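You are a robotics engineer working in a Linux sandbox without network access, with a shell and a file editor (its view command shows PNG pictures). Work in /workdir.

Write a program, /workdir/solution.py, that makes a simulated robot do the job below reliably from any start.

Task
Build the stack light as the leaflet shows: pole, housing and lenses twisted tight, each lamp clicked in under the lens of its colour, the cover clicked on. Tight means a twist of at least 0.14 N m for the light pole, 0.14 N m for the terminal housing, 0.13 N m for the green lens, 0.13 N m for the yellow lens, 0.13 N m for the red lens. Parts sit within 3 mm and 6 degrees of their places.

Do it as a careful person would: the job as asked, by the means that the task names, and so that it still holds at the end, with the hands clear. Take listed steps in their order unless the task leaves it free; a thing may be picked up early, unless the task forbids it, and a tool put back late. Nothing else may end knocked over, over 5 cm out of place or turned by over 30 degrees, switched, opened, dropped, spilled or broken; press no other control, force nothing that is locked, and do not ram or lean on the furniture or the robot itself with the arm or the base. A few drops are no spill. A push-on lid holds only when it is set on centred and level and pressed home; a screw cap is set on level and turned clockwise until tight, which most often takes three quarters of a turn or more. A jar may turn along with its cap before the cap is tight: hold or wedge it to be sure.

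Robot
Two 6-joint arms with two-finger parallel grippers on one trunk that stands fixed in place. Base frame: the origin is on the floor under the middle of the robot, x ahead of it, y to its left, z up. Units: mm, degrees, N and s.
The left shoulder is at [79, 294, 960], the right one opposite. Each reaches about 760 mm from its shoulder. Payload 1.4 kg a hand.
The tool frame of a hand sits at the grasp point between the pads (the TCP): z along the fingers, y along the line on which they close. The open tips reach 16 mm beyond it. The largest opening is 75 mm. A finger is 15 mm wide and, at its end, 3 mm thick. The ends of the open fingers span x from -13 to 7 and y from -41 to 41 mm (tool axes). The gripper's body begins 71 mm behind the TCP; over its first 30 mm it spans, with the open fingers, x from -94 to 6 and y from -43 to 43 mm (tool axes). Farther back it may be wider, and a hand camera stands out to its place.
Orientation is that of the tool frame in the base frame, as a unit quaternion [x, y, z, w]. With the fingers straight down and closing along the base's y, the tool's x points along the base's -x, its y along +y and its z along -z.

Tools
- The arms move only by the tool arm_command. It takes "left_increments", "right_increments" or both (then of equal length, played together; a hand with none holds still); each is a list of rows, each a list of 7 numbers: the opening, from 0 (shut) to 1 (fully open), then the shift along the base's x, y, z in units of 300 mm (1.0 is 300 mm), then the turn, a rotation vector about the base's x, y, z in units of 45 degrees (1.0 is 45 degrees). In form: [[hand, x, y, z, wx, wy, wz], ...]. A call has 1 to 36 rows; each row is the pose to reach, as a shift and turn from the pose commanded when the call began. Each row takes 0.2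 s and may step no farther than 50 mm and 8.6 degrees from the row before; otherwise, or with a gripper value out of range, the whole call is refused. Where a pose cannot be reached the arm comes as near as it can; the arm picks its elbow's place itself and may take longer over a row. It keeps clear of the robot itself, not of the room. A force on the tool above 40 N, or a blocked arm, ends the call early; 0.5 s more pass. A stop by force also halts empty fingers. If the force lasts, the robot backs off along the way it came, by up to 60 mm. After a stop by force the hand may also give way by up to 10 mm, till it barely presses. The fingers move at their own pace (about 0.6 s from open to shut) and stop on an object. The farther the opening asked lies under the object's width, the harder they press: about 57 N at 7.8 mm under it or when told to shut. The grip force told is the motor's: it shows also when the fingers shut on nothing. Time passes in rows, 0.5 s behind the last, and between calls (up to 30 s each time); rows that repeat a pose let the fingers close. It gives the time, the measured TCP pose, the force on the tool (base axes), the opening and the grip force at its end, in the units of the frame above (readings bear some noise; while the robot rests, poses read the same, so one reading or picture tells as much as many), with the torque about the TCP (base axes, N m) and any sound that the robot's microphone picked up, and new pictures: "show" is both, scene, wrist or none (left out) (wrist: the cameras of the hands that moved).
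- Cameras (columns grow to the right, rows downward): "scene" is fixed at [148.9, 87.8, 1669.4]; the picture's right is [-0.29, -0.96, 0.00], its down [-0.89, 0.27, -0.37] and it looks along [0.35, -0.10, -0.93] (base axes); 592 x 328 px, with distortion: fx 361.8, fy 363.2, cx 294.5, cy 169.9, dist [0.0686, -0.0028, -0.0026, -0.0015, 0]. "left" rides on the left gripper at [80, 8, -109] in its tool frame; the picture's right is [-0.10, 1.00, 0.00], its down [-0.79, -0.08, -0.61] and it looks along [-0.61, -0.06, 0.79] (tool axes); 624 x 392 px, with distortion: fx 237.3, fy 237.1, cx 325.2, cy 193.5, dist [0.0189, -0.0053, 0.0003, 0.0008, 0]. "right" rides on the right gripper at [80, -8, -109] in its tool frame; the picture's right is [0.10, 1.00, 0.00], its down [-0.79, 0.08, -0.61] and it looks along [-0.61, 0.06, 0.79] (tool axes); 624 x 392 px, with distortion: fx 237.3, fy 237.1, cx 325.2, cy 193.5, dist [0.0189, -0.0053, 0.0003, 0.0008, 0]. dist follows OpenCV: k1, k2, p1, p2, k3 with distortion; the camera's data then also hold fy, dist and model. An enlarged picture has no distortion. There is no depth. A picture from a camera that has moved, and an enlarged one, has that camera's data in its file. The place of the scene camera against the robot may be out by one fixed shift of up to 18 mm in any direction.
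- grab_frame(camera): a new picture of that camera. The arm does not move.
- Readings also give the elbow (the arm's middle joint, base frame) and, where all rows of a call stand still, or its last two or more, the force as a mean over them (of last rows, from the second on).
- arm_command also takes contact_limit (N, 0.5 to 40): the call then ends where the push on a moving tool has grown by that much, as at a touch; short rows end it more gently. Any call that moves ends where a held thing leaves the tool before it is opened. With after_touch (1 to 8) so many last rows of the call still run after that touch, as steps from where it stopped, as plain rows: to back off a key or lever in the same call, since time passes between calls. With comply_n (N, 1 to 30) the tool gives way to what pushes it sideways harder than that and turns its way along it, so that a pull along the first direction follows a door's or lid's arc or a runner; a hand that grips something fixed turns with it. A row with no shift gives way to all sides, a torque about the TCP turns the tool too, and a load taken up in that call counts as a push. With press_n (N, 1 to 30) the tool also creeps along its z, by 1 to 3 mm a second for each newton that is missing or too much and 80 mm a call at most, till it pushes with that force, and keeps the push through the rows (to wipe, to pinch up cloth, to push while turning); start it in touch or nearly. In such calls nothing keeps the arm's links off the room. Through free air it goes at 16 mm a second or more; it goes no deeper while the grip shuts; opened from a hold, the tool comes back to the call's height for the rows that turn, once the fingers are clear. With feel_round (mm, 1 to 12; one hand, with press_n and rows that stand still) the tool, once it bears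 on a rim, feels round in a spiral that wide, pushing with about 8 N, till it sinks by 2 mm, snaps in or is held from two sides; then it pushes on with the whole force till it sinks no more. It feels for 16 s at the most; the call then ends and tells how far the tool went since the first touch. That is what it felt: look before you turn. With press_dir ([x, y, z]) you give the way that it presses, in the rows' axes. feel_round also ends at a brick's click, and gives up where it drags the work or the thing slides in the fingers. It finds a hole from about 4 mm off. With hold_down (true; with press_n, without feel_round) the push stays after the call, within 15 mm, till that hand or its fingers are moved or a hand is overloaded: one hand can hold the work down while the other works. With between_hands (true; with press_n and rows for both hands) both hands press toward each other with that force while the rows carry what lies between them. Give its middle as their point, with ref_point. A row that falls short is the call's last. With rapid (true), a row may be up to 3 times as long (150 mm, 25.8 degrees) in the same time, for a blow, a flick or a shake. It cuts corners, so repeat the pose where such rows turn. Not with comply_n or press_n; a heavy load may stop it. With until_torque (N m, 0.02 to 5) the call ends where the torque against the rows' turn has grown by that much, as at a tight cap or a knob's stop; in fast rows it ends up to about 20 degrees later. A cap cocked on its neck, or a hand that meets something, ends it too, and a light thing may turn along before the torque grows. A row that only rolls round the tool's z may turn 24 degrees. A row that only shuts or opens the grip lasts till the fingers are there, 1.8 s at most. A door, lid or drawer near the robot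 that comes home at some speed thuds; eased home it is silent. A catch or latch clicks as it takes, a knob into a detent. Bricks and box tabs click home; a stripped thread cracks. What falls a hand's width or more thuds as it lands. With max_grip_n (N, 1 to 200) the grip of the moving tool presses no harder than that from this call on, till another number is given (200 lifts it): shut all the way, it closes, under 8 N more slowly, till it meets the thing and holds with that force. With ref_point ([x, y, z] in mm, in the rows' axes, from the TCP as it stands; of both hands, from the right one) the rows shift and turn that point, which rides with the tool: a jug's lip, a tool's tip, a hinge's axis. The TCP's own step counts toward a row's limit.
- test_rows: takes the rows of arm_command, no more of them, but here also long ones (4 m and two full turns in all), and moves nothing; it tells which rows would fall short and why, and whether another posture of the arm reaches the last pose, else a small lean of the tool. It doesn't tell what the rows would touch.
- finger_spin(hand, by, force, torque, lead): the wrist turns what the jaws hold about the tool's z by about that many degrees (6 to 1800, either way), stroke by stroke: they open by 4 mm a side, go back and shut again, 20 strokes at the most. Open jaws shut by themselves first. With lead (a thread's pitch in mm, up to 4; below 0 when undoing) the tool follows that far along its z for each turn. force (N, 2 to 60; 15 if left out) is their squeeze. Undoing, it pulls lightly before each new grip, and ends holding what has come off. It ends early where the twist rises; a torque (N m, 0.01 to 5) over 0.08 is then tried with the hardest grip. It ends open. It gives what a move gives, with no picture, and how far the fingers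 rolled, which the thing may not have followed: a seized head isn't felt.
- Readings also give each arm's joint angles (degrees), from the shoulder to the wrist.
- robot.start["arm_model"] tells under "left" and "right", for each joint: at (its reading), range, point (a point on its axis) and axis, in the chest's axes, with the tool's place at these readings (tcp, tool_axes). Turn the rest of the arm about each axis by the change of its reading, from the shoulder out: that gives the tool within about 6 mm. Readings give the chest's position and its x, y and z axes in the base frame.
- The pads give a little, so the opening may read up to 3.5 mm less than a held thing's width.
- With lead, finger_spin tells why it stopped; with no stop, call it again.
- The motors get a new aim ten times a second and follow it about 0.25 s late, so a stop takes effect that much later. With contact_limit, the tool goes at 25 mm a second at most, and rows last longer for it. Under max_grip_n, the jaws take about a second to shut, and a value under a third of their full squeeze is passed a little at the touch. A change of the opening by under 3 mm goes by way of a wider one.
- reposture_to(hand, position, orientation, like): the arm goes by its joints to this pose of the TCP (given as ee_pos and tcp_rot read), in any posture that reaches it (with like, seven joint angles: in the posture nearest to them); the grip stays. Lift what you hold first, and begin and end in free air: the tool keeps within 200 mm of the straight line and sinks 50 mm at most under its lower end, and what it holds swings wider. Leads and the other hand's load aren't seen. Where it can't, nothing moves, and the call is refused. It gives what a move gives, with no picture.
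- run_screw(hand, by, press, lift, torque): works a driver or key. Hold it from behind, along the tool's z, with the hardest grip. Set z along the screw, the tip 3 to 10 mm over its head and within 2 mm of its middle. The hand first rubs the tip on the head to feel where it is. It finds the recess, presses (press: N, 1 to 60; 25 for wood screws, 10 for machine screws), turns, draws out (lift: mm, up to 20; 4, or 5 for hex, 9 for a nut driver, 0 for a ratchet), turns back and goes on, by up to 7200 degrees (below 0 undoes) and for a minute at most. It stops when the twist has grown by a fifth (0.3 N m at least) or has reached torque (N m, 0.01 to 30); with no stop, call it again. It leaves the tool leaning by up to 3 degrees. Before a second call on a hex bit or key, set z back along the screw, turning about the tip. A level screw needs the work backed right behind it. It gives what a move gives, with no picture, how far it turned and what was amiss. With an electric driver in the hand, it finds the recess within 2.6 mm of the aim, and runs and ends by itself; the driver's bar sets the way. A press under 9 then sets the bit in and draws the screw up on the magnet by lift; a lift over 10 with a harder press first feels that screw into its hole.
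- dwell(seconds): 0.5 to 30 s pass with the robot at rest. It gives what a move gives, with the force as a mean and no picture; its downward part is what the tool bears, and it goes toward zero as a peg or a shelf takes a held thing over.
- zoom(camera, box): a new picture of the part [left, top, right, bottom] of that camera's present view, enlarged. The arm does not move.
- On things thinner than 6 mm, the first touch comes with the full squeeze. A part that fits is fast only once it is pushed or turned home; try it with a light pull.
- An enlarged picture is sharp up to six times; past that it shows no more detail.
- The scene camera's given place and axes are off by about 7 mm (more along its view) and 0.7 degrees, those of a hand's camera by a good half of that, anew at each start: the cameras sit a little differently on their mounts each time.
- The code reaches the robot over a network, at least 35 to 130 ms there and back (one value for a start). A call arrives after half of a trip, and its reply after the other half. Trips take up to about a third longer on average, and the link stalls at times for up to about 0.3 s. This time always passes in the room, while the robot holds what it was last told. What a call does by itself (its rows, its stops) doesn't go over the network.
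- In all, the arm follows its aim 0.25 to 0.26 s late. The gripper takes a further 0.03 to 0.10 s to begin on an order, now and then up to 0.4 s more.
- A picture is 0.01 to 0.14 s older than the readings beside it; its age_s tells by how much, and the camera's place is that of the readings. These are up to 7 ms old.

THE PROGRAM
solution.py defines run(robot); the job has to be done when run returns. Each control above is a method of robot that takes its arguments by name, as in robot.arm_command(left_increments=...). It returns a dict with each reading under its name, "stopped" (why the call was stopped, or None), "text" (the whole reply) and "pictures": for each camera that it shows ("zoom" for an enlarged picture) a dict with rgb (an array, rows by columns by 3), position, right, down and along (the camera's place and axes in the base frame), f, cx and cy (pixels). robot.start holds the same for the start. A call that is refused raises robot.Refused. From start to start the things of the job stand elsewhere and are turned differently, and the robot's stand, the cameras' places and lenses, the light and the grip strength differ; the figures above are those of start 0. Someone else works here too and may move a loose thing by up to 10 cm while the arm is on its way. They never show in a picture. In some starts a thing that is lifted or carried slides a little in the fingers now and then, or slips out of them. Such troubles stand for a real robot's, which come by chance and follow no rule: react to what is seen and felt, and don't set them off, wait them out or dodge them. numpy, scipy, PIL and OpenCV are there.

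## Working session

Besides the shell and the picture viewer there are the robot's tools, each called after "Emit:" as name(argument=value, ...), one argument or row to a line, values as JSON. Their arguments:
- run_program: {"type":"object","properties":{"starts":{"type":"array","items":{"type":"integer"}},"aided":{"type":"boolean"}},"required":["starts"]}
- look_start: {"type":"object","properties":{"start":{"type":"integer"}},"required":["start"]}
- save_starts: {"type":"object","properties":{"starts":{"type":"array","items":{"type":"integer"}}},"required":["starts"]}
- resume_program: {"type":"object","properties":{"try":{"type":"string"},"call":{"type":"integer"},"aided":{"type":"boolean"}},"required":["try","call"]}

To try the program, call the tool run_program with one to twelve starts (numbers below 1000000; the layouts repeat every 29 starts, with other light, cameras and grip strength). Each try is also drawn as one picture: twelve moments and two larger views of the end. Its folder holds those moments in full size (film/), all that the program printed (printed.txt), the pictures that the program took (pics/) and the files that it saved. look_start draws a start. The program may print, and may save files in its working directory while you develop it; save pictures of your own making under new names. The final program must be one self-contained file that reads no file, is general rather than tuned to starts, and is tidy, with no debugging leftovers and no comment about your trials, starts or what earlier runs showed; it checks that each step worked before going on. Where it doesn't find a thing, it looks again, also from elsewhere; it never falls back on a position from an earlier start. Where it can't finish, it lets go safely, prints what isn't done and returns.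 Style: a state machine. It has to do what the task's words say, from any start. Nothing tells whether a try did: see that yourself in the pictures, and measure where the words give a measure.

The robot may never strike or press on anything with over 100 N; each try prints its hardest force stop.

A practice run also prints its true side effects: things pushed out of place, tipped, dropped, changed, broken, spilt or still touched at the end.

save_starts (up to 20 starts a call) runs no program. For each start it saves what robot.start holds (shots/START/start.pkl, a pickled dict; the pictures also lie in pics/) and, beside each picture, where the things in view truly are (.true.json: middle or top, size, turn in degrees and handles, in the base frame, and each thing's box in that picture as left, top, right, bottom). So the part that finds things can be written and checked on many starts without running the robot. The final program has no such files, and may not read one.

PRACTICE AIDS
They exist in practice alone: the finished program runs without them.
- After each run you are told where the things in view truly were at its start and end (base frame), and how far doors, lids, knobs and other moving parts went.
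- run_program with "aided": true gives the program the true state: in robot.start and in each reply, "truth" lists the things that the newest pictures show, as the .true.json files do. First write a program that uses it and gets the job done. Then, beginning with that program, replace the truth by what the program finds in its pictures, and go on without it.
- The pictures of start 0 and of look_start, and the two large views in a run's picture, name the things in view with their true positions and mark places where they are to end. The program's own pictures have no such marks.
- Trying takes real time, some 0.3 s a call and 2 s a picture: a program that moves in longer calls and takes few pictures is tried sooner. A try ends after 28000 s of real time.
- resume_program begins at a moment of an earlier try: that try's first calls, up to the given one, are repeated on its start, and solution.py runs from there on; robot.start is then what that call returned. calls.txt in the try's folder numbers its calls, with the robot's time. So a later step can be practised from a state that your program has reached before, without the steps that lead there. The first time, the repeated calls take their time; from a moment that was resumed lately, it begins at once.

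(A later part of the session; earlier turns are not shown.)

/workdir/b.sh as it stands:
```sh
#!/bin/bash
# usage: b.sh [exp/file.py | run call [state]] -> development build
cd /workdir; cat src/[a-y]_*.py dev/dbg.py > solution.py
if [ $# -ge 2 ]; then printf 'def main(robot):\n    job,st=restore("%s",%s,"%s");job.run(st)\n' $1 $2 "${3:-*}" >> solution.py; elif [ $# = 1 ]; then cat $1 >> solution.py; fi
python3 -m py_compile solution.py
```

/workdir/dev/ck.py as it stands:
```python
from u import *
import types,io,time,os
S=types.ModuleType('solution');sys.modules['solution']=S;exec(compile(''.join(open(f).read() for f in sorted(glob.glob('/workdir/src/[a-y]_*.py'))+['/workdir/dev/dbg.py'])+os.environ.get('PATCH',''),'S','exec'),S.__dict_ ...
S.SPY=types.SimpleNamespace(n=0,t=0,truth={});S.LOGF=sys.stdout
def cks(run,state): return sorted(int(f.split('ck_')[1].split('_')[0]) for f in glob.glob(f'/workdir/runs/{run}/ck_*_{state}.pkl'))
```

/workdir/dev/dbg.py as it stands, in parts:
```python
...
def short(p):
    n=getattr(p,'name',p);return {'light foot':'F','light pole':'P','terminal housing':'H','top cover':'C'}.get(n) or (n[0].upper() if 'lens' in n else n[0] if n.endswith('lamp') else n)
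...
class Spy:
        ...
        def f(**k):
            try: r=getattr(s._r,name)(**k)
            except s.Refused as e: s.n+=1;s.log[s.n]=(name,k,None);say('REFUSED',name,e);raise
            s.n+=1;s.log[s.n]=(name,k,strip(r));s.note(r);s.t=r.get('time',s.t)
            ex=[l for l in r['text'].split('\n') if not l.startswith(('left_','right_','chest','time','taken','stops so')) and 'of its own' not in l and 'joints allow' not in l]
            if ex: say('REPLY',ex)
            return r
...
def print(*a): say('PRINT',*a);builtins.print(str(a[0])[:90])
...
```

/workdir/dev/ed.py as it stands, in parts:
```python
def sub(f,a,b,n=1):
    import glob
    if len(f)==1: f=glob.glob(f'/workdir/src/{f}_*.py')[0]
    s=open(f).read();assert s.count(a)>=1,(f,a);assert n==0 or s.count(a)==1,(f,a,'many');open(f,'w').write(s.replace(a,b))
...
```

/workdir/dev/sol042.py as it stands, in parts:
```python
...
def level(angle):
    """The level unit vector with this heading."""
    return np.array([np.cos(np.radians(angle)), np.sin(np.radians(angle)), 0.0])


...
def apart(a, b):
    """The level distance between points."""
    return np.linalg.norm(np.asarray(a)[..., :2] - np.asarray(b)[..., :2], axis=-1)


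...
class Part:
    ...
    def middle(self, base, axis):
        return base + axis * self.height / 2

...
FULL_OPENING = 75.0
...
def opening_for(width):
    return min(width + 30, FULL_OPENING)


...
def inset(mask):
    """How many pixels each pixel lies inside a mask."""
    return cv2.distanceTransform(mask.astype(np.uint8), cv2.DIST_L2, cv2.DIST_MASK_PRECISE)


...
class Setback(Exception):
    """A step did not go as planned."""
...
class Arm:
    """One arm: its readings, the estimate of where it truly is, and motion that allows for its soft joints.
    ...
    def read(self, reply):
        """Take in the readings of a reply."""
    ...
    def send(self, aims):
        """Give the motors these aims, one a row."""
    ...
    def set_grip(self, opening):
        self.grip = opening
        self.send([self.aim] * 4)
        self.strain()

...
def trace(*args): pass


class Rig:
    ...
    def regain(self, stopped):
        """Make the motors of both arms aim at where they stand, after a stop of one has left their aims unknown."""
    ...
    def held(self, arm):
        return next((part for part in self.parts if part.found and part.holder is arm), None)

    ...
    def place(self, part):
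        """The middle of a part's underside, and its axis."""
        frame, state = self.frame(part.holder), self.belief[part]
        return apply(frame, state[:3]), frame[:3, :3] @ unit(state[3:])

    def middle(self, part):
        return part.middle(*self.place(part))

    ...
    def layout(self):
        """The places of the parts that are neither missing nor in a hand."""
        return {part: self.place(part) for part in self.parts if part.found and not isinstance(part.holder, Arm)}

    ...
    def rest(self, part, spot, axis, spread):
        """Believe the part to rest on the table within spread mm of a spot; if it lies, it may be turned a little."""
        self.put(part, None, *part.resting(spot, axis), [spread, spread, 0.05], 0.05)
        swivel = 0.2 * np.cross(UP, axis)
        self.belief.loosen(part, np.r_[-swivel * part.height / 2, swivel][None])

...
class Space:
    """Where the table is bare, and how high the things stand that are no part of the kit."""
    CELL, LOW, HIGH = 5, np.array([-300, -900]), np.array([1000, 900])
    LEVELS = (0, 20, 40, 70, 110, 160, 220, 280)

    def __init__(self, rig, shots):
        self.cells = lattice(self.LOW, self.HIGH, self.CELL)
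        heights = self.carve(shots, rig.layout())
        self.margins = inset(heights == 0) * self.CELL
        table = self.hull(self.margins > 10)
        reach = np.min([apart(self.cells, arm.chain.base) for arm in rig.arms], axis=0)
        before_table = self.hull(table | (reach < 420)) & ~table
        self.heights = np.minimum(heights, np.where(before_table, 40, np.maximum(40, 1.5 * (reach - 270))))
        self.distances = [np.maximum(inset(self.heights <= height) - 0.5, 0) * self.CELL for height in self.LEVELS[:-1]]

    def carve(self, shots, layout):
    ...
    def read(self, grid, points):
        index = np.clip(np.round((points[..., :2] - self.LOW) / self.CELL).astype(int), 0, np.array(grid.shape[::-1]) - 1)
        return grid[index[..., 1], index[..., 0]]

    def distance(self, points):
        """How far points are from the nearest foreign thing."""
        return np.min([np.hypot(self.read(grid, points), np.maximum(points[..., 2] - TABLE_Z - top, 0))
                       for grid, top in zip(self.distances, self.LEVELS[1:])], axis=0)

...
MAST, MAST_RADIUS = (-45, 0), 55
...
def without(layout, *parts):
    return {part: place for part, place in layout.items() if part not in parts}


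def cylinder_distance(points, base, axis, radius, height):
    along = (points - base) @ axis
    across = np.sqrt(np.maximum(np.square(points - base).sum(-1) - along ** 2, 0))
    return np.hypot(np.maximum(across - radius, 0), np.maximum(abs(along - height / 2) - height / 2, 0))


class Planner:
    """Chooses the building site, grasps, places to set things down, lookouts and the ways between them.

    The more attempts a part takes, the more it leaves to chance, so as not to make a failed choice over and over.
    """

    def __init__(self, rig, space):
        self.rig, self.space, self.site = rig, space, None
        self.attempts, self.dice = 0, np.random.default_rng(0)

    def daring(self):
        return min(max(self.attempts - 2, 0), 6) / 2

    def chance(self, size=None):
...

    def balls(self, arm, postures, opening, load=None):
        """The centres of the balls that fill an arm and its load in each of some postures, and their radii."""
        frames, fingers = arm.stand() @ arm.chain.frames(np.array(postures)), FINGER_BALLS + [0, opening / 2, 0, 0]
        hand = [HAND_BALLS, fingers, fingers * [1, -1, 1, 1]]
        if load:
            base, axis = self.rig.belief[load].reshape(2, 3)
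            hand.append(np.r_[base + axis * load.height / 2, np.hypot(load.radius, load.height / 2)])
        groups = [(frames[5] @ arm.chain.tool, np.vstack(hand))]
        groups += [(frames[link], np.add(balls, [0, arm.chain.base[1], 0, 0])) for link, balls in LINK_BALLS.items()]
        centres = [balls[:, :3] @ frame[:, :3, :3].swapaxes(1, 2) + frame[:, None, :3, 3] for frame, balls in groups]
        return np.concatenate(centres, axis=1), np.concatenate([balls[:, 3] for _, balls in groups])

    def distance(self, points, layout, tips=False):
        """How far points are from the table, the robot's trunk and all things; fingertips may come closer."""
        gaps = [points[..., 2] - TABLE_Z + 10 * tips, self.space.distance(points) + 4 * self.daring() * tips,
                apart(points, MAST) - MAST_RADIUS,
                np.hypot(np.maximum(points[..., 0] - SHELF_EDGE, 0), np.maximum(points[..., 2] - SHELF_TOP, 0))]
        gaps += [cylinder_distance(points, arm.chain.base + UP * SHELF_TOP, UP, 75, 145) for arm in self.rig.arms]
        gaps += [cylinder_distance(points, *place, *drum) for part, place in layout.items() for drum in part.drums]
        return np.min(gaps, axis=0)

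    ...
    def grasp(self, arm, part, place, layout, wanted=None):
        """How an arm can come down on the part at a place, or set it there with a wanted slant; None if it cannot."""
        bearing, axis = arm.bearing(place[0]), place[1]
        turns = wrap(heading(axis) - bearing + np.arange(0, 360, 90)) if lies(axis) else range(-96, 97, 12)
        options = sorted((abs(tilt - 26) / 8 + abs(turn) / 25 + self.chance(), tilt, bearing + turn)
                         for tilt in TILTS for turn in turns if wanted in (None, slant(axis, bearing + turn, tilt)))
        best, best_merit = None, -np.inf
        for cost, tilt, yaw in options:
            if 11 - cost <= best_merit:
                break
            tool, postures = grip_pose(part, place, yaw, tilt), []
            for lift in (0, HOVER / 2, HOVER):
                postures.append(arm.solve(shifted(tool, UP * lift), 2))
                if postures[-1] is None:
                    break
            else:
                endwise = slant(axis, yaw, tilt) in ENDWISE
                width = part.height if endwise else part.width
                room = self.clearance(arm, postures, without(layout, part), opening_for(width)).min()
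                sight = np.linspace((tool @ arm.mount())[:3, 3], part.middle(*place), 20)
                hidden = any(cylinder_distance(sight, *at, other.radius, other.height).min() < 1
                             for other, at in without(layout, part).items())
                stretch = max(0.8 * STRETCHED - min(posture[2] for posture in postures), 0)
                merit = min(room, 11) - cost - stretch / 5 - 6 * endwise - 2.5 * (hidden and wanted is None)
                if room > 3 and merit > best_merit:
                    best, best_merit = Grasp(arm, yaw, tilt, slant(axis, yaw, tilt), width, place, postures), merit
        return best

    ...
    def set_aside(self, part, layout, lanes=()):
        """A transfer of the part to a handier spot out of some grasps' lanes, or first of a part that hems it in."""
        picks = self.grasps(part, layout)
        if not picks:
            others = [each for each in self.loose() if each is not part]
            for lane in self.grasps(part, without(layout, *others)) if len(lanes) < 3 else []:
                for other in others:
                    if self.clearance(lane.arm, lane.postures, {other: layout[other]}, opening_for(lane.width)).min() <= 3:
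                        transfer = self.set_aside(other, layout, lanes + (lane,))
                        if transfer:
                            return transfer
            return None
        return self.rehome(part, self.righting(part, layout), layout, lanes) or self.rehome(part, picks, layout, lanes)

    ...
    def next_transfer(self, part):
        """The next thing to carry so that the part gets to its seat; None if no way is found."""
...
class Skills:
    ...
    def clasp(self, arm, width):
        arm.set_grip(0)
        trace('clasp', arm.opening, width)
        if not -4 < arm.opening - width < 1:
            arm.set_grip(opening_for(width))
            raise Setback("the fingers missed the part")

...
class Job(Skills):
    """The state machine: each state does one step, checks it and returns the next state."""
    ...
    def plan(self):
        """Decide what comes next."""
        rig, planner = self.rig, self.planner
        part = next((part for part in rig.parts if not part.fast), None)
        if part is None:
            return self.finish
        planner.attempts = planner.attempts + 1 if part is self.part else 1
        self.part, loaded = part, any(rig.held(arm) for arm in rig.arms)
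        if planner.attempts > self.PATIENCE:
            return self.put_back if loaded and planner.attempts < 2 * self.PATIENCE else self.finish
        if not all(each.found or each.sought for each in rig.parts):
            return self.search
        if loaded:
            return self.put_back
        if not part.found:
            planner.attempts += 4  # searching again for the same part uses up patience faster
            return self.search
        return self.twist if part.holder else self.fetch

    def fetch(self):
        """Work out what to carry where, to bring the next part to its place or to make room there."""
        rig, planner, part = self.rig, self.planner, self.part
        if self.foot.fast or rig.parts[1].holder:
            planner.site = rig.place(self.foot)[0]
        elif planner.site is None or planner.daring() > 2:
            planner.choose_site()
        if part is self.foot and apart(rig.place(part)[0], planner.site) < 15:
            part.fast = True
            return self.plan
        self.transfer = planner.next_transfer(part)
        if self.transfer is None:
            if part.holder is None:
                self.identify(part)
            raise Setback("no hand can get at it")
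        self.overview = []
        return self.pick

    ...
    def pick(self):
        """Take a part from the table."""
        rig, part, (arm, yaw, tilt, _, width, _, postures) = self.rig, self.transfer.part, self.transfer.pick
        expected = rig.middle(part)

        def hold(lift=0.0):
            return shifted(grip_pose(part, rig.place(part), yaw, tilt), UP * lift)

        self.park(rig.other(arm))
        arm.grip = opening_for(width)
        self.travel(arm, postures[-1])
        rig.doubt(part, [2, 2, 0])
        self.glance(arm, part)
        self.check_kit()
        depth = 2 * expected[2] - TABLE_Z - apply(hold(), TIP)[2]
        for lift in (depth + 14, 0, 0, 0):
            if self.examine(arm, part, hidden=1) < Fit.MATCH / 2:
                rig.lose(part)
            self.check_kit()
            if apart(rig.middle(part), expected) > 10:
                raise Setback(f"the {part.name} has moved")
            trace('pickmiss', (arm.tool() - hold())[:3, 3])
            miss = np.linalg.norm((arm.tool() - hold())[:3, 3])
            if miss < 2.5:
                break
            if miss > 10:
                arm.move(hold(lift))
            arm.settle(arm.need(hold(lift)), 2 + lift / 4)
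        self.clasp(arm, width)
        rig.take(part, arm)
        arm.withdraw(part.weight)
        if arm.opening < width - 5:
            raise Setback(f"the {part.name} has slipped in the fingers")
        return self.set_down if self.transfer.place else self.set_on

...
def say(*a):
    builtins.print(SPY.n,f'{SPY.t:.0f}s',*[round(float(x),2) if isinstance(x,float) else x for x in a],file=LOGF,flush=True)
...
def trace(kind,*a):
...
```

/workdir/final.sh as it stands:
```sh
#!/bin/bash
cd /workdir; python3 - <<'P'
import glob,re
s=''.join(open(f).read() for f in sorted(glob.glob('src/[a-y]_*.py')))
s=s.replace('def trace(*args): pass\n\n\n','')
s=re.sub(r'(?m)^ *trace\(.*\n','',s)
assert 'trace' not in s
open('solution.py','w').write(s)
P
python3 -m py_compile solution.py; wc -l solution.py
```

View /workdir/dev/v.png

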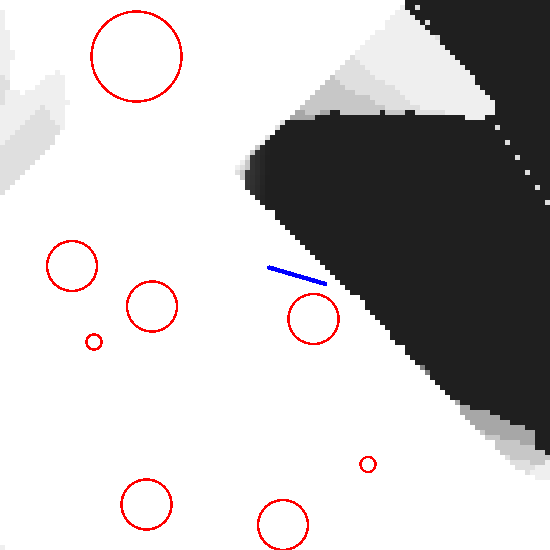

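```bash
cd /workdir && cp -r src dev/src042 && python3 - <<'E'
def sub(f,a,b):
    import glob
    p=glob.glob(f'src/{f}_*.py')[0];s=open(p).read();assert s.count(a)==1,(f,a,s.count(a));open(p,'w').write(s.replace(a,b))
sub('f',"""        self.heights = np.minimum(heights, np.where(before_table, 40, np.maximum(40, 1.5 * (reach - 270))))
        self.distances = [np.maximum(inset(self.heights <= height) - 0.5, 0) * self.CELL for height in self.LEVELS[:-1]]
""","""        sheer = np.minimum(heights, np.where(before_table, 40, np.maximum(40, 1.5 * (reach - 270))))
        sloping = np.minimum(sheer, 15 + self.BOARD_SLOPE * inset(sheer > 0) * self.CELL)
        self.distances = [[np.maximum(inset(relief <= height) - 0.5, 0) * self.CELL for height in self.LEVELS[:-1]]
                          for relief in (sheer, sloping)]
""")
sub('f',"""    LEVELS = (0, 20, 40, 70, 110, 160, 220, 280)
""","""    LEVELS = (0, 20, 40, 70, 110, 160, 220, 280)
    BOARD_SLOPE = 1.3  # how steeply a leaflet rises from its lower edge
""")
sub('f','''    def distance(self, points):
        """How far points are from the nearest foreign thing."""''','''    def distance(self, points, sloping):
        """How far points are from the nearest foreign thing; tall ones count as sheer, or as sloping like a leaflet."""''')
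sub('f',"zip(self.distances, self.LEVELS[1:])","zip(self.distances[sloping], self.LEVELS[1:])")
sub('g',"self.space.distance(points) + 4 * self.daring() * tips,\n                apart(points, MAST) - MAST_RADIUS,","apart(points, MAST) - MAST_RADIUS,\n                self.space.distance(points, self.cramped) + 4 * self.daring() * tips,")
sub('g',"""        self.attempts, self.dice = 0, np.random.default_rng(0)
""","""        self.attempts, self.cramped, self.dice = 0, False, np.random.default_rng(0)
""")
sub('g',"""failed choice over and over.
""","""failed choice over and over.
    While it is cramped, for want of any roomy grasp, it opens the fingers less and lets the hand reach over a leaflet.
""")
sub('g',"""    def balls(self, arm""","""    def opening(self, width):
        return min(width + 8, FULL_OPENING) if self.cramped else opening_for(width)

    def balls(self, arm""")
sub('g',"without(layout, part), opening_for(width)).min()","without(layout, part), self.opening(width)).min()")
sub('g',"{other: layout[other]}, opening_for(lane.width))","{other: layout[other]}, self.opening(lane.width))")
E
cat >> dev/dbg.py <<'E'
_restore=restore
def restore(*a):
    job,st=_restore(*a);pl=job.planner;sp=pl.space;pl.__dict__.setdefault('cramped',False)
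    if hasattr(sp,'heights'):
        sp.distances=[[np.maximum(inset(r<=h)-.5,0)*5 for h in sp.LEVELS[:-1]] for r in (sp.heights,np.minimum(sp.heights,15+sp.BOARD_SLOPE*inset(sp.heights>0)*5))]
    return job,st
E
cat > dev/t46.py <<'E'
"""parts that roll until they meet something: share for which the planner finds a way"""
from ck import *
import multiprocessing as mp
from collections import Counter
def setup(a):
    run,n,seed=a;rng=np.random.default_rng(seed)
    job,_=S.restore(run,n,'fetch');rig,pl,part=job.rig,job.planner,job.part
    if not part.under or part.holder or S.short(part) not in 'PHgG': return None
    pl.site=rig.place(job.foot)[0];L=S.without(rig.layout(),part);p0=rig.middle(part)
    def touch(m,ax):
        pts=np.array([m+ax*u*part.height/2+np.cross(S.UP,ax)*v*part.radius for u in(-1,-.5,0,.4,.8) for v in(-1,0,1)])
        if min(pts[:,0])<190: return 'edge'
        if pl.space.read(pl.space.margins,m+(pts-m)*.85).min()==0: return 'map'
        for q,at in L.items():
            if S.cylinder_distance(pts*[1,1,0]+[0,0,750],*at,q.radius,q.height).min()==0: return 'foot' if q is job.foot else 'part'
    for _ in range(200):
        ax=S.level(rng.uniform(0,360));m=p0+(pl.site-p0)*rng.uniform(0,1)*rng.integers(2);m[2]=740+part.radius
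        if touch(m,ax): continue
        d=np.cross(S.UP,ax)*2*rng.choice([-1,1])
        for k in range(80):
            why=touch(m+d,ax)
            if why: break
            m=m+d
        if why and why!='edge': break
    rig.rest(part,m,ax,1);return job,why
def one(a):
    r=setup(a)
    if not r: return None
    job,why=r;rig,pl,part=job.rig,job.planner,job.part
    for k,(pl.attempts,pl.cramped) in enumerate(((2,False),(8,False),(8,True))):
        for _ in range(4):
            t=pl.next_transfer(part)
            if not t: break
            if t.part is part: return S.short(part),why,k,a
            rig.rest(t.part,t.part.middle(*t.place),t.place[1],1)
    return S.short(part),why,3,a
if __name__=='__main__':
    runs=[f.split('/')[-1] for f in sorted(glob.glob('/workdir/runs/037_*')+glob.glob('/workdir/runs/04[02]_*')) if f[-4:] not in('1046','1053','1069')]
    jobs=[(r,n,k*1000+n) for r in runs for n in cks(r,'fetch') if n<450 for k in range(int(sys.argv[1]))]
    with mp.Pool(2) as P: out=[o for o in P.map(one,jobs,1) if o]
    pickle.dump(out,open('/tmp/t46.pkl','wb'))
    for p in 'PHgG': print(p,{w:[sum(o[:3]==(p,w,k) for o in out) for k in range(4)] for w in('map','foot','part')})
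E
cd dev; time OMP_NUM_THREADS=1 timeout 560 python3 t46.py 3
```

```text
P {'map': [12, 14, 4, 1], 'foot': [11, 0, 1, 0], 'part': [62, 0, 0, 0]}
H {'map': [34, 12, 3, 0], 'foot': [17, 0, 0, 0], 'part': [47, 1, 0, 0]}
g {'map': [6, 24, 2, 4], 'foot': [8, 2, 5, 6], 'part': [56, 0, 0, 1]}
G {'map': [35, 10, 2, 4], 'foot': [18, 1, 0, 0], 'part': [48, 1, 1, 0]}
real	2m54.758s
user	5m38.416s
sys	0m1.910s
```

```bash
cd /workdir && python3 - <<'E'
def sub(f,a,b):
    import glob
    p=glob.glob(f'src/{f}_*.py')[0];s=open(p).read();assert s.count(a)==1,(f,a,s.count(a));open(p,'w').write(s.replace(a,b))
sub('h',"""        planner.attempts = planner.attempts + 1 if part is self.part else 1
""","""        planner.attempts, planner.cramped = planner.attempts + 1 if part is self.part else 1, False
""")
sub('h',"""        self.transfer = planner.next_transfer(part)
        if self.transfer is None:
""","""        self.transfer = planner.next_transfer(part)
        if self.transfer is None and planner.daring():
            planner.cramped = True
            self.transfer = planner.next_transfer(part)
        if self.transfer is None:
            planner.cramped = False
""")
sub('h',"""        arm.grip = opening_for(width)
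        self.travel""","""        arm.grip = self.planner.opening(width)
        self.travel""")
sub('h',"2 + lift / 4)","2 + lift * (arm.grip - width) / 120)")
sub('h',"""        arm.set_grip(0)
        trace('clasp', arm.opening, width)
        if not -4 < arm.opening - width < 1:
            arm.set_grip(opening_for(width))
""","""        before = arm.grip
        arm.set_grip(0)
        trace('clasp', arm.opening, width)
        if not -4 < arm.opening - width < 1:
            arm.set_grip(before)
""")
E
ls runs/042_start1069/ck_269*; ./b.sh 042_start1069 269 plan
```

```text
runs/042_start1069/ck_269_fetch.pkl
runs/042_start1069/ck_269_plan.pkl
```

Emit:
resume_program(
  try="042_start1069",
  call=269,
)

```text
start 1069: the program ran to its end; ended at 2306 s after 751 calls; force stops 0; side effects: none; picture: runs/043_start1069/film.png
truly, at the start (base frame, mm): light foot middle [474.0, 60.0, 754.0], turned -63.0 degrees; light pole middle [492.0, 179.0, 769.0], turned -75.0 degrees; terminal housing middle [397.0, 137.0, 760.0], turned -122.0 degrees; green lamp insert middle [338.0, 102.0, 757.0], turned 65.0 degrees; green lens middle [555.0, 124.0, 766.0], turned 135.0 degrees; yellow lamp insert middle [609.0, -25.0, 757.0], turned -116.0 degrees; yellow lens middle [388.0, -61.0, 766.0], turned -34.0 degrees; red lamp insert middle [398.0, -186.0, 757.0], turned 63.0 degrees; red lens middle [524.0, -84.0, 766.0], turned -178.0 degrees; top cover middle [318.0, 179.0, 747.0], turned 42.0 degrees; guard post middle [222.0, 249.0, 755.0], turned -45.0 degrees; guard post middle [169.0, 292.0, 755.0], turned -45.0 degrees; lamp holder middle [488.0, -184.0, 747.0], turned -45.0 degrees; stack light leaflet middle [693.0, 187.0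, 873.0], turned -46.0 degrees
truly, at the end (base frame, mm): light foot middle [389.0, 386.0, 754.0], turned -123.0 degrees; light pole middle [389.0, 386.0, 790.0], turned -168.0 degrees; terminal housing middle [389.0, 386.0, 830.0], turned -172.0 degrees; green lens middle [389.0, 386.0, 871.0], turned 114.0 degrees; yellow lens middle [389.0, 386.0, 917.0], turned -111.0 degrees; red lens middle [389.0, 386.0, 963.0], turned 122.0 degrees; top cover middle [389.0, 386.0, 991.0], turned 93.0 degrees; guard post middle [222.0, 249.0, 755.0], turned -45.0 degrees; lamp holder middle [488.0, -184.0, 747.0], turned -45.0 degrees
The stack light is built.
```

```bash
cd /workdir && ./final.sh; grep "STATE pick\|PRINT\|clasp\|pickmiss\|REPLY" runs/043_start1069/log.txt | head -22 | cut -c1-110; ls runs/043_start1069/o*.jpg | head -14 | xargs -n1 basename | tr '\n' ' '
```

```text
2112 solution.py
269 732s STATE pick P G right t48>48 [270. -30. 740.   0.   0.   1.] 
273 742s pickmiss [ 1.94 -2.25 72.44]
275 745s pickmiss [ 1.83 -0.49 48.29]
281 765s pickmiss [-0.89  0.68 -1.71]
282 767s clasp 49.0 50.1
298 796s STATE pick P P right t48>25 [494.75  40.55 752.5   -0.5   -0.87   0.  ] 
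302 806s pickmiss [ 0.34 -2.92 49.24]
305 811s pickmiss [ 1.33 -1.56 25.95]
315 833s pickmiss [-0.86  0.29 -3.34]
318 840s pickmiss [ 0.69 -2.6   0.97]
329 867s clasp 58.4 59.0
348 907s STATE pick P P right t48>-42 [330.  15. 740.   0.   0.   1.] 
352 920s pickmiss [ 1.99 -3.37 70.5 ]
354 924s pickmiss [ 2.59 -1.63 32.57]
357 930s pickmiss [ 1.31 -0.78  0.79]
358 932s clasp 23.6 25.0
375 979s STATE pick P P left t25>25 None 
378 986s pickmiss [-0.87  2.78 68.03]
380 989s pickmiss [-0.14 -0.14 51.07]
383 996s pickmiss [-0.99  0.7  -0.94]
384 998s clasp 23.6 25.0
420 1065s clasp 23.8 25.0
o0272.jpg o0273.jpg o0275.jpg o0281.jpg o0286.jpg o0287.jpg o0289.jpg o0295.jpg o0297.jpg o0298.jpg o0301.jpg o0302.jpg o0305.jpg o0315.jpg 
```

```bash
cd /workdir && ls -t exp | head; cat exp/drop*.py 2>/dev/null | head -60
```

```text
foot.py
upto.py
x4.py
x3.py
x2.py
x1.py
```

```bash
cd /workdir && cat > exp/drop.py <<'E'
def print(*a): say('PRINT',*a)
def main(robot):
    rng=np.random.default_rng(int(abs(np.sum(robot.start['left_ee_pos'])*10+robot.start['pictures']['left']['rgb'].sum())))
    todo={n:int(rng.choice([0,1,1])) for n in('light pole','terminal housing','green lens')};send=Arm.send;rt=Arm.run_through;armed=[]
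    def run_through(self,postures,speed):
        p=self.rig.held(self)
        if p and p.name in todo:
            todo[p.name]-=1
            if todo[p.name]<0: del todo[p.name];armed.append(speed)
        return rt(self,postures,speed)
    def send2(self,aims):
        if not armed: return send(self,aims)
        aims=list(aims);k=len(aims)-3 if armed.pop()<20 else int(rng.integers(3,max(len(aims)-2,4)))
        call=self.rig.call;wide=min(self.opening+8,75)/75
        def call2(c,**a):
            if c=='arm_command':
                for r in a[self.hand+'_increments'][-3:]: r[0]=wide
            return call(c,**a)
        self.rig.call=call2
        try: send(self,aims[:min(k,25)+3])
        finally: del self.rig.call
        send(self,[self.aim]*4);say('DROP',self.rig.held(self).name,self.opening);self.rig.regain(self);raise Setback('DROPPED')
    Arm.send=send2;Arm.run_through=run_through;old=Job.twist
    def twist(self): return None if self.part.name=='green lens' else old(self)
    Job.twist=twist
    job=Job(robot);job.run(job.survey);builtins.print('END',job.part.name,bool(job.part.holder))
E
./b.sh exp/drop.py
```

```text
(no output)
```

Emit:
run_program(
  starts=[1070,1072,1074,1076,1079,1081,1084,1086,1089,1091],
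  aided=true,
)

```text
start 1070: the program ran to its end; ended at 1079 s after 396 calls; force stops 0; side effects: light pole on the floor; picture: runs/044_start1070/film.png
truly, at the start (base frame, mm): light foot middle [489.0, 70.0, 754.0], turned -46.0 degrees; light pole middle [521.0, -63.0, 769.0], turned -147.0 degrees; terminal housing middle [350.0, -30.0, 760.0], turned -13.0 degrees; green lamp insert middle [380.0, 69.0, 757.0], turned -176.0 degrees; green lens middle [567.0, 10.0, 766.0], turned -173.0 degrees; yellow lamp insert middle [693.0, -72.0, 757.0], turned 80.0 degrees; yellow lens middle [398.0, 146.0, 766.0], turned 79.0 degrees; red lamp insert middle [409.0, 26.0, 757.0], turned -176.0 degrees; red lens middle [670.0, 55.0, 766.0], turned -133.0 degrees; top cover middle [352.0, 248.0, 747.0], turned -117.0 degrees; guard post middle [222.0, 319.0, 755.0], turned -45.0 degrees; guard post middle [169.0, 363.0, 755.0], turned -45.0 degrees; lamp holder middle [488.0, -113.0, 747.0], turned -45.0 degrees; guard post middle [117.0, 407.0, 755.0], turned -45.0 degrees; stack light leaflet middle [637.0, 339.0, 873.0], turned -50.0 degrees
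truly, at the end (base frame, mm): light foot middle [300.0, 119.0, 754.0], turned -66.0 degrees; terminal housing middle [350.0, -30.0, 760.0], turned -13.0 degrees; green lamp insert middle [467.0, 27.0, 757.0], turned 173.0 degrees; green lens middle [567.0, 10.0, 766.0], turned -173.0 degrees; yellow lamp insert middle [693.0, -72.0, 757.0], turned 80.0 degrees; yellow lens middle [498.0, 146.0, 766.0], turned 83.0 degrees; red lamp insert middle [387.0, 1.0, 748.0], turned 138.0 degrees; red lens middle [670.0, 55.0, 766.0], turned -133.0 degrees; top cover middle [352.0, 248.0, 747.0], turned -117.0 degrees; guard post middle [222.0, 319.0, 755.0], turned -45.0 degrees; guard post middle [117.0, 407.0, 755.0], turned -45.0 degrees; stack light leaflet middle [637.0, 339.0, 873.0], turned -50.0 degrees; lamp holder middle [488.0, -113.0, 747.0], turned -45.0 degrees
END light pole False

start 1072: the program ran to its end; ended at 1664 s after 771 calls; force stops 0; side effects: none; picture: runs/044_start1072/film.png
truly, at the start (base frame, mm): light foot middle [350.0, 61.0, 754.0], turned -126.0 degrees; light pole middle [378.0, 176.0, 769.0], turned 122.0 degrees; terminal housing middle [338.0, -94.0, 760.0], turned 24.0 degrees; green lamp insert middle [463.0, -24.0, 757.0], turned -84.0 degrees; green lens middle [566.0, -129.0, 766.0], turned 126.0 degrees; yellow lamp insert middle [417.0, -152.0, 757.0], turned -133.0 degrees; yellow lens middle [403.0, -235.0, 766.0], turned -98.0 degrees; red lamp insert middle [730.0, -109.0, 757.0], turned 82.0 degrees; red lens middle [677.0, 23.0, 766.0], turned -102.0 degrees; top cover middle [552.0, 134.0, 747.0], turned -2.0 degrees; guard post middle [257.0, 213.0, 755.0], turned -45.0 degrees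; guard post middle [205.0, 257.0, 755.0], turned -45.0 degrees; lamp holder middle [523.0, -219.0, 747.0], turned -45.0 degrees; guard post middle [152.0, 301.0, 755.0], turned -45.0 degrees; stack light leaflet middle [681.0, 252.0, 873.0], turned -43.0 degrees
truly, at the end (base frame, mm): light foot middle [317.0, 87.0, 754.0], turned -135.0 degrees; light pole middle [317.0, 87.0, 790.0], turned 158.0 degrees; terminal housing middle [317.0, 87.0, 830.0], turned -141.0 degrees; green lamp insert middle [317.0, 87.0, 858.0], turned -84.0 degrees; green lens middle [317.0, 87.0, 872.0], turned 152.0 degrees; yellow lamp insert middle [417.0, -152.0, 757.0], turned -133.0 degrees; yellow lens middle [403.0, -235.0, 766.0], turned -98.0 degrees; red lamp insert middle [730.0, -109.0, 757.0], turned 82.0 degrees; red lens middle [677.0, 23.0, 766.0], turned -102.0 degrees; top cover middle [552.0, 134.0, 747.0], turned -2.0 degrees; guard post middle [257.0, 213.0, 755.0], turned -45.0 degrees; guard post middle [205.0, 257.0, 755.0], turned -45.0 degrees; guard post middle [152.0, 301.0, 755.0], turned -45.0 degrees; lamp holder middle [523.0, -219.0, 747.0], turned -45.0 degrees; stack light leaflet middle [681.0, 252.0, 873.0], turned -43.0 degrees
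END green lens True

start 1074: the program ran to its end; ended at 1588 s after 730 calls; force stops 0; side effects: none; picture: runs/044_start1074/film.png
truly, at the start (base frame, mm): light foot middle [525.0, 235.0, 754.0], turned -31.0 degrees; light pole middle [685.0, 162.0, 769.0], turned -52.0 degrees; terminal housing middle [387.0, 97.0, 760.0], turned 49.0 degrees; green lamp insert middle [533.0, 94.0, 757.0], turned -31.0 degrees; green lens middle [536.0, -185.0, 766.0], turned -18.0 degrees; yellow lamp insert middle [602.0, -62.0, 757.0], turned -36.0 degrees; yellow lens middle [491.0, 52.0, 766.0], turned 74.0 degrees; red lamp insert middle [360.0, 219.0, 757.0], turned 59.0 degrees; red lens middle [564.0, -15.0, 766.0], turned 157.0 degrees; top cover middle [430.0, 347.0, 747.0], turned 117.0 degrees; guard post middle [292.0, 319.0, 755.0], turned -45.0 degrees; guard post middle [240.0, 363.0, 755.0], turned -45.0 degrees; guard post middle [188.0, 407.0, 755.0], turned -45.0 degrees; lamp holder middle [559.0, -113.0, 747.0], turned -45.0 degrees; cross rail middle [32.0, 470.0, 755.0], turned -46.0 degrees
truly, at the end (base frame, mm): light foot middle [285.0, 120.0, 754.0], turned 155.0 degrees; light pole middle [285.0, 120.0, 790.0], turned 151.0 degrees; terminal housing middle [285.0, 120.0, 830.0], turned 43.0 degrees; green lamp insert middle [285.0, 120.0, 858.0], turned -94.0 degrees; green lens middle [285.0, 120.0, 872.0], turned -95.0 degrees; yellow lamp insert middle [602.0, -62.0, 757.0], turned -36.0 degrees; yellow lens middle [491.0, 52.0, 766.0], turned 74.0 degrees; red lamp insert middle [326.0, 268.0, 748.0], turned 38.0 degrees; red lens middle [564.0, -15.0, 766.0], turned 157.0 degrees; top cover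 middle [430.0, 347.0, 747.0], turned 117.0 degrees; guard post middle [292.0, 319.0, 755.0], turned -45.0 degrees; guard post middle [240.0, 363.0, 755.0], turned -45.0 degrees; guard post middle [188.0, 407.0, 755.0], turned -45.0 degrees; lamp holder middle [559.0, -113.0, 747.0], turned -45.0 degrees
END green lens True

start 1076: the program ran to its end; ended at 1156 s after 549 calls; force stops 0; side effects: none; picture: runs/044_start1076/film.png
truly, at the start (base frame, mm): light foot middle [657.0, 21.0, 754.0], turned -61.0 degrees; light pole middle [388.0, 218.0, 769.0], turned -156.0 degrees; terminal housing middle [350.0, 321.0, 760.0], turned 92.0 degrees; green lamp insert middle [527.0, -86.0, 757.0], turned 127.0 degrees; green lens middle [518.0, 173.0, 766.0], turned 164.0 degrees; yellow lamp insert middle [520.0, -38.0, 757.0], turned 113.0 degrees; yellow lens middle [475.0, 39.0, 766.0], turned 145.0 degrees; red lamp insert middle [596.0, -194.0, 757.0], turned -29.0 degrees; red lens middle [386.0, 9.0, 766.0], turned 22.0 degrees; top cover middle [277.0, 164.0, 747.0], turned -99.0 degrees; guard post middle [222.0, 319.0, 755.0], turned -45.0 degrees; guard post middle [169.0, 363.0, 755.0], turned -45.0 degrees; stack light leaflet middle [597.0, 350.0, 873.0], turned -48.0 degrees; lamp holder middle [488.0, -113.0, 747.0], turned -45.0 degrees
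truly, at the end (base frame, mm): light foot middle [335.0, 86.0, 754.0], turned -125.0 degrees; light pole middle [335.0, 86.0, 790.0], turned 140.0 degrees; terminal housing middle [335.0, 86.0, 830.0], turned 29.0 degrees; green lamp insert middle [335.0, 86.0, 858.0], turned 145.0 degrees; green lens middle [335.0, 86.0, 872.0], turned -79.0 degrees; yellow lamp insert middle [520.0, -38.0, 757.0], turned 113.0 degrees; yellow lens middle [475.0, 39.0, 766.0], turned 145.0 degrees; red lamp insert middle [596.0, -194.0, 757.0], turned -29.0 degrees; red lens middle [386.0, 9.0, 766.0], turned 22.0 degrees; top cover middle [277.0, 164.0, 747.0], turned -99.0 degrees; lamp holder middle [488.0, -113.0, 747.0], turned -45.0 degrees; guard post middle [222.0, 319.0, 755.0], turned -45.0 degrees; guard post middle [169.0, 363.0, 755.0], turned -45.0 degrees; stack light leaflet middle [597.0, 350.0, 873.0], turned -48.0 degrees; guard post middle [117.0, 407.0, 755.0], turned -45.0 degrees
END green lens True

start 1079: the program ran to its end; ended at 1274 s after 588 calls; force stops 0; side effects: none; picture: runs/044_start1079/film.png
truly, at the start (base frame, mm): light foot middle [563.0, 25.0, 754.0], turned -101.0 degrees; light pole middle [415.0, -50.0, 769.0], turned 88.0 degrees; terminal housing middle [417.0, 162.0, 760.0], turned -160.0 degrees; green lamp insert middle [348.0, -45.0, 757.0], turned -61.0 degrees; green lens middle [480.0, 98.0, 766.0], turned 151.0 degrees; yellow lamp insert middle [457.0, -32.0, 757.0], turned -57.0 degrees; yellow lens middle [270.0, -7.0, 766.0], turned -124.0 degrees; red lamp insert middle [346.0, 37.0, 757.0], turned 60.0 degrees; red lens middle [583.0, -140.0, 766.0], turned -108.0 degrees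; top cover middle [325.0, 226.0, 747.0], turned -143.0 degrees; guard post middle [222.0, 249.0, 755.0], turned -45.0 degrees; guard post middle [169.0, 292.0, 755.0], turned -45.0 degrees; guard post middle [117.0, 336.0, 755.0], turned -45.0 degrees; stack light leaflet middle [674.0, 227.0, 873.0], turned -51.0 degrees; lamp holder middle [488.0, -184.0, 747.0], turned -45.0 degrees
truly, at the end (base frame, mm): light foot middle [287.0, 119.0, 754.0], turned -166.0 degrees; light pole middle [287.0, 119.0, 790.0], turned 14.0 degrees; terminal housing middle [287.0, 119.0, 830.0], turned 163.0 degrees; green lamp insert middle [287.0, 119.0, 858.0], turned -50.0 degrees; green lens middle [287.0, 119.0, 872.0], turned 66.0 degrees; yellow lamp insert middle [457.0, -32.0, 757.0], turned -57.0 degrees; yellow lens middle [270.0, -7.0, 766.0], turned -124.0 degrees; red lamp insert middle [346.0, 37.0, 757.0], turned 60.0 degrees; red lens middle [583.0, -140.0, 766.0], turned -108.0 degrees; top cover middle [331.0, 237.0, 747.0], turned -136.0 degrees; guard post middle [219.0, 251.0, 755.0], turned -46.0 degrees; guard post middle [169.0, 292.0, 755.0], turned -45.0 degrees; guard post middle [117.0, 336.0, 755.0], turned -45.0 degrees; stack light leaflet middle [674.0, 227.0, 873.0], turned -51.0 degrees; lamp holder middle [488.0, -184.0, 747.0], turned -45.0 degrees
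END green lens True

start 1081: the program ran to its end; ended at 871 s after 277 calls; force stops 0; side effects: light pole is still touched; picture: runs/044_start1081/film.png
truly, at the start (base frame, mm): light foot middle [482.0, 233.0, 754.0], turned -40.0 degrees; light pole middle [319.0, 107.0, 769.0], turned 45.0 degrees; terminal housing middle [380.0, 135.0, 760.0], turned 148.0 degrees; green lamp insert middle [715.0, -256.0, 757.0], turned 150.0 degrees; green lens middle [415.0, -77.0, 766.0], turned -48.0 degrees; yellow lamp insert middle [607.0, 31.0, 757.0], turned 114.0 degrees; yellow lens middle [467.0, 64.0, 766.0], turned 162.0 degrees; red lamp insert middle [677.0, 67.0, 757.0], turned 81.0 degrees; red lens middle [602.0, -109.0, 766.0], turned -35.0 degrees; top cover middle [557.0, 163.0, 747.0], turned 123.0 degrees; guard post middle [292.0, 248.0, 755.0], turned -45.0 degrees; guard post middle [240.0, 292.0, 755.0], turned -45.0 degrees; lamp holder middle [559.0, -184.0, 747.0], turned -45.0 degrees
truly, at the end (base frame, mm): light foot middle [401.0, 239.0, 754.0], turned -41.0 degrees; terminal housing middle [330.0, 103.0, 760.0], turned 148.0 degrees; green lamp insert middle [715.0, -256.0, 757.0], turned 150.0 degrees; green lens middle [415.0, -77.0, 766.0], turned -48.0 degrees; yellow lamp insert middle [607.0, 31.0, 757.0], turned 114.0 degrees; yellow lens middle [467.0, 64.0, 766.0], turned 162.0 degrees; red lamp insert middle [677.0, 67.0, 757.0], turned 81.0 degrees; red lens middle [602.0, -109.0, 766.0], turned -35.0 degrees; top cover middle [557.0, 163.0, 747.0], turned 123.0 degrees; guard post middle [240.0, 292.0, 755.0], turned -45.0 degrees; guard post middle [292.0, 248.0, 755.0], turned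 -45.0 degrees; lamp holder middle [559.0, -184.0, 747.0], turned -45.0 degrees
END light pole False

start 1084: the program ran to its end; ended at 1378 s after 650 calls; force stops 0; side effects: none; picture: runs/044_start1084/film.png
truly, at the start (base frame, mm): light foot middle [445.0, -4.0, 754.0], turned -144.0 degrees; light pole middle [286.0, -112.0, 769.0], turned 138.0 degrees; terminal housing middle [422.0, 119.0, 760.0], turned 70.0 degrees; green lamp insert middle [613.0, -6.0, 757.0], turned -128.0 degrees; green lens middle [746.0, -255.0, 766.0], turned -101.0 degrees; yellow lamp insert middle [588.0, -318.0, 757.0], turned -159.0 degrees; yellow lens middle [659.0, -85.0, 766.0], turned 179.0 degrees; red lamp insert middle [511.0, 50.0, 757.0], turned 176.0 degrees; red lens middle [331.0, -66.0, 766.0], turned -129.0 degrees; top cover middle [299.0, 69.0, 747.0], turned -70.0 degrees; guard post middle [257.0, 213.0, 755.0], turned -45.0 degrees; guard post middle [205.0, 257.0, 755.0], turned -45.0 degrees; guard post middle [152.0, 301.0, 755.0], turned -45.0 degrees; lamp holder middle [523.0, -219.0, 747.0], turned -45.0 degrees; stack light leaflet middle [674.0, 256.0, 873.0], turned -41.0 degrees
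truly, at the end (base frame, mm): light foot middle [345.0, 166.0, 754.0], turned -154.0 degrees; terminal housing middle [345.0, 166.0, 830.0], turned -140.0 degrees; green lamp insert middle [345.0, 166.0, 858.0], turned -125.0 degrees; green lens middle [807.0, -108.0, 765.0], turned -19.0 degrees; yellow lamp insert middle [588.0, -318.0, 757.0], turned -159.0 degrees; yellow lens middle [659.0, -85.0, 766.0], turned 179.0 degrees; red lamp insert middle [489.0, 67.0, 748.0], turned -126.0 degrees; red lens middle [331.0, -66.0, 766.0], turned -129.0 degrees; top cover middle [509.0, -116.0, 747.0], turned -92.0 degrees; guard post middle [205.0, 257.0, 755.0], turned -45.0 degrees; guard post middle [257.0, 213.0, 755.0], turned -45.0 degrees; guard post middle [152.0, 301.0, 755.0], turned -45.0 degrees; lamp holder middle [523.0, -219.0, 747.0], turned -45.0 degrees; bench guard leaflet middle [215.0, 696.0, 873.0], turned -45.0 degrees; stack light leaflet middle [675.0, 256.0, 873.0], turned -41.0 degrees
END green lens False

start 1086: the program ran to its end; ended at 1558 s after 730 calls; force stops 0; side effects: none; picture: runs/044_start1086/film.png
truly, at the start (base frame, mm): light foot middle [515.0, 75.0, 754.0], turned 98.0 degrees; light pole middle [278.0, -68.0, 769.0], turned -95.0 degrees; terminal housing middle [400.0, -28.0, 760.0], turned -57.0 degrees; green lamp insert middle [468.0, -54.0, 757.0], turned 15.0 degrees; green lens middle [332.0, 138.0, 766.0], turned 178.0 degrees; yellow lamp insert middle [531.0, -133.0, 757.0], turned 47.0 degrees; yellow lens middle [443.0, 179.0, 766.0], turned -176.0 degrees; red lamp insert middle [639.0, -169.0, 757.0], turned -49.0 degrees; red lens middle [559.0, -78.0, 766.0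], turned -29.0 degrees; top cover middle [384.0, 306.0, 747.0], turned 136.0 degrees; guard post middle [222.0, 249.0, 755.0], turned -45.0 degrees; guard post middle [169.0, 292.0, 755.0], turned -45.0 degrees; guard post middle [117.0, 336.0, 755.0], turned -45.0 degrees; stack light leaflet middle [693.0, 242.0, 873.0], turned -49.0 degrees; lamp holder middle [488.0, -184.0, 747.0], turned -45.0 degrees
truly, at the end (base frame, mm): light foot middle [332.0, 102.0, 754.0], turned 54.0 degrees; light pole middle [332.0, 102.0, 790.0], turned -171.0 degrees; terminal housing middle [332.0, 102.0, 830.0], turned 45.0 degrees; green lamp insert middle [332.0, 102.0, 858.0], turned 19.0 degrees; green lens middle [332.0, 102.0, 872.0], turned 173.0 degrees; yellow lamp insert middle [531.0, -133.0, 757.0], turned 47.0 degrees; yellow lens middle [443.0, 179.0, 766.0], turned -176.0 degrees; red lamp insert middle [639.0, -169.0, 757.0], turned -49.0 degrees; red lens middle [559.0, -78.0, 766.0], turned -29.0 degrees; top cover middle [384.0, 306.0, 747.0], turned 136.0 degrees; guard post middle [222.0, 249.0, 755.0], turned -45.0 degrees; guard post middle [169.0, 292.0, 755.0], turned -45.0 degrees; lamp holder middle [488.0, -184.0, 747.0], turned -45.0 degrees; guard post middle [117.0, 336.0, 755.0], turned -45.0 degrees; stack light leaflet middle [693.0, 242.0, 873.0], turned -49.0 degrees
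END green lens True

start 1089: the program ran to its end; ended at 1328 s after 626 calls; force stops 0; side effects: none; picture: runs/044_start1089/film.png
truly, at the start (base frame, mm): light foot middle [420.0, 27.0, 754.0], turned 124.0 degrees; light pole middle [221.0, 76.0, 769.0], turned 171.0 degrees; terminal housing middle [502.0, 96.0, 760.0], turned 63.0 degrees; green lamp insert middle [405.0, -119.0, 757.0], turned 158.0 degrees; green lens middle [751.0, -116.0, 766.0], turned 32.0 degrees; yellow lamp insert middle [592.0, -123.0, 757.0], turned 76.0 degrees; yellow lens middle [315.0, -82.0, 766.0], turned -13.0 degrees; red lamp insert middle [636.0, -110.0, 757.0], turned 33.0 degrees; red lens middle [550.0, -7.0, 766.0], turned -77.0 degrees; top cover middle [314.0, 151.0, 747.0], turned -86.0 degrees; guard post middle [222.0, 249.0, 755.0], turned -45.0 degrees; lamp holder middle [488.0, -184.0, 747.0], turned -45.0 degrees; guard post middle [169.0, 292.0, 755.0], turned -45.0 degrees; guard post middle [117.0, 336.0, 755.0], turned -45.0 degrees; stack light leaflet middle [695.0, 212.0, 873.0], turned -52.0 degrees
truly, at the end (base frame, mm): light foot middle [361.0, 255.0, 754.0], turned 115.0 degrees; light pole middle [361.0, 255.0, 790.0], turned 155.0 degrees; terminal housing middle [361.0, 255.0, 830.0], turned 62.0 degrees; green lens middle [857.0, -83.0, 766.0], turned -174.0 degrees; yellow lamp insert middle [592.0, -123.0, 757.0], turned 76.0 degrees; yellow lens middle [315.0, -82.0, 766.0], turned -13.0 degrees; red lamp insert middle [636.0, -110.0, 757.0], turned 33.0 degrees; red lens middle [550.0, -7.0, 766.0], turned -77.0 degrees; top cover middle [374.0, 61.0, 747.0], turned -81.0 degrees; lamp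 holder middle [488.0, -184.0, 747.0], turned -45.0 degrees
END green lens False

start 1091: the program ran to its end; ended at 1066 s after 338 calls; force stops 0; side effects: none; picture: runs/044_start1091/film.png
truly, at the start (base frame, mm): light foot middle [472.0, 106.0, 754.0], turned -8.0 degrees; light pole middle [375.0, -152.0, 769.0], turned -82.0 degrees; terminal housing middle [292.0, 61.0, 760.0], turned -130.0 degrees; green lamp insert middle [606.0, -17.0, 757.0], turned -11.0 degrees; green lens middle [401.0, 8.0, 766.0], turned -136.0 degrees; yellow lamp insert middle [542.0, -105.0, 757.0], turned 35.0 degrees; yellow lens middle [456.0, -63.0, 766.0], turned -131.0 degrees; red lamp insert middle [637.0, 7.0, 757.0], turned 19.0 degrees; red lens middle [530.0, 1.0, 766.0], turned 49.0 degrees; top cover middle [387.0, 200.0, 747.0], turned -160.0 degrees; guard post middle [186.0, 284.0, 755.0], turned -45.0 degrees; stack light leaflet middle [543.0, 304.0, 873.0], turned -47.0 degrees; lamp holder middle [453.0, -149.0, 747.0], turned -45.0 degrees
truly, at the end (base frame, mm): light foot middle [317.0, -73.0, 754.0], turned -15.0 degrees; light pole middle [378.0, -94.0, 758.0], turned -103.0 degrees; terminal housing middle [292.0, 61.0, 760.0], turned -130.0 degrees; green lamp insert middle [606.0, -17.0, 757.0], turned -11.0 degrees; green lens middle [401.0, 8.0, 766.0], turned -136.0 degrees; yellow lamp insert middle [542.0, -105.0, 757.0], turned 35.0 degrees; yellow lens middle [456.0, -63.0, 766.0], turned -131.0 degrees; red lamp insert middle [637.0, 7.0, 757.0], turned 19.0 degrees; red lens middle [530.0, 1.0, 766.0], turned 49.0 degrees; top cover middle [387.0, 200.0, 747.0], turned -160.0 degrees; stack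 light leaflet middle [543.0, 304.0, 873.0], turned -47.0 degrees; lamp holder middle [464.0, -157.0, 747.0], turned -48.0 degrees
END light pole False
```

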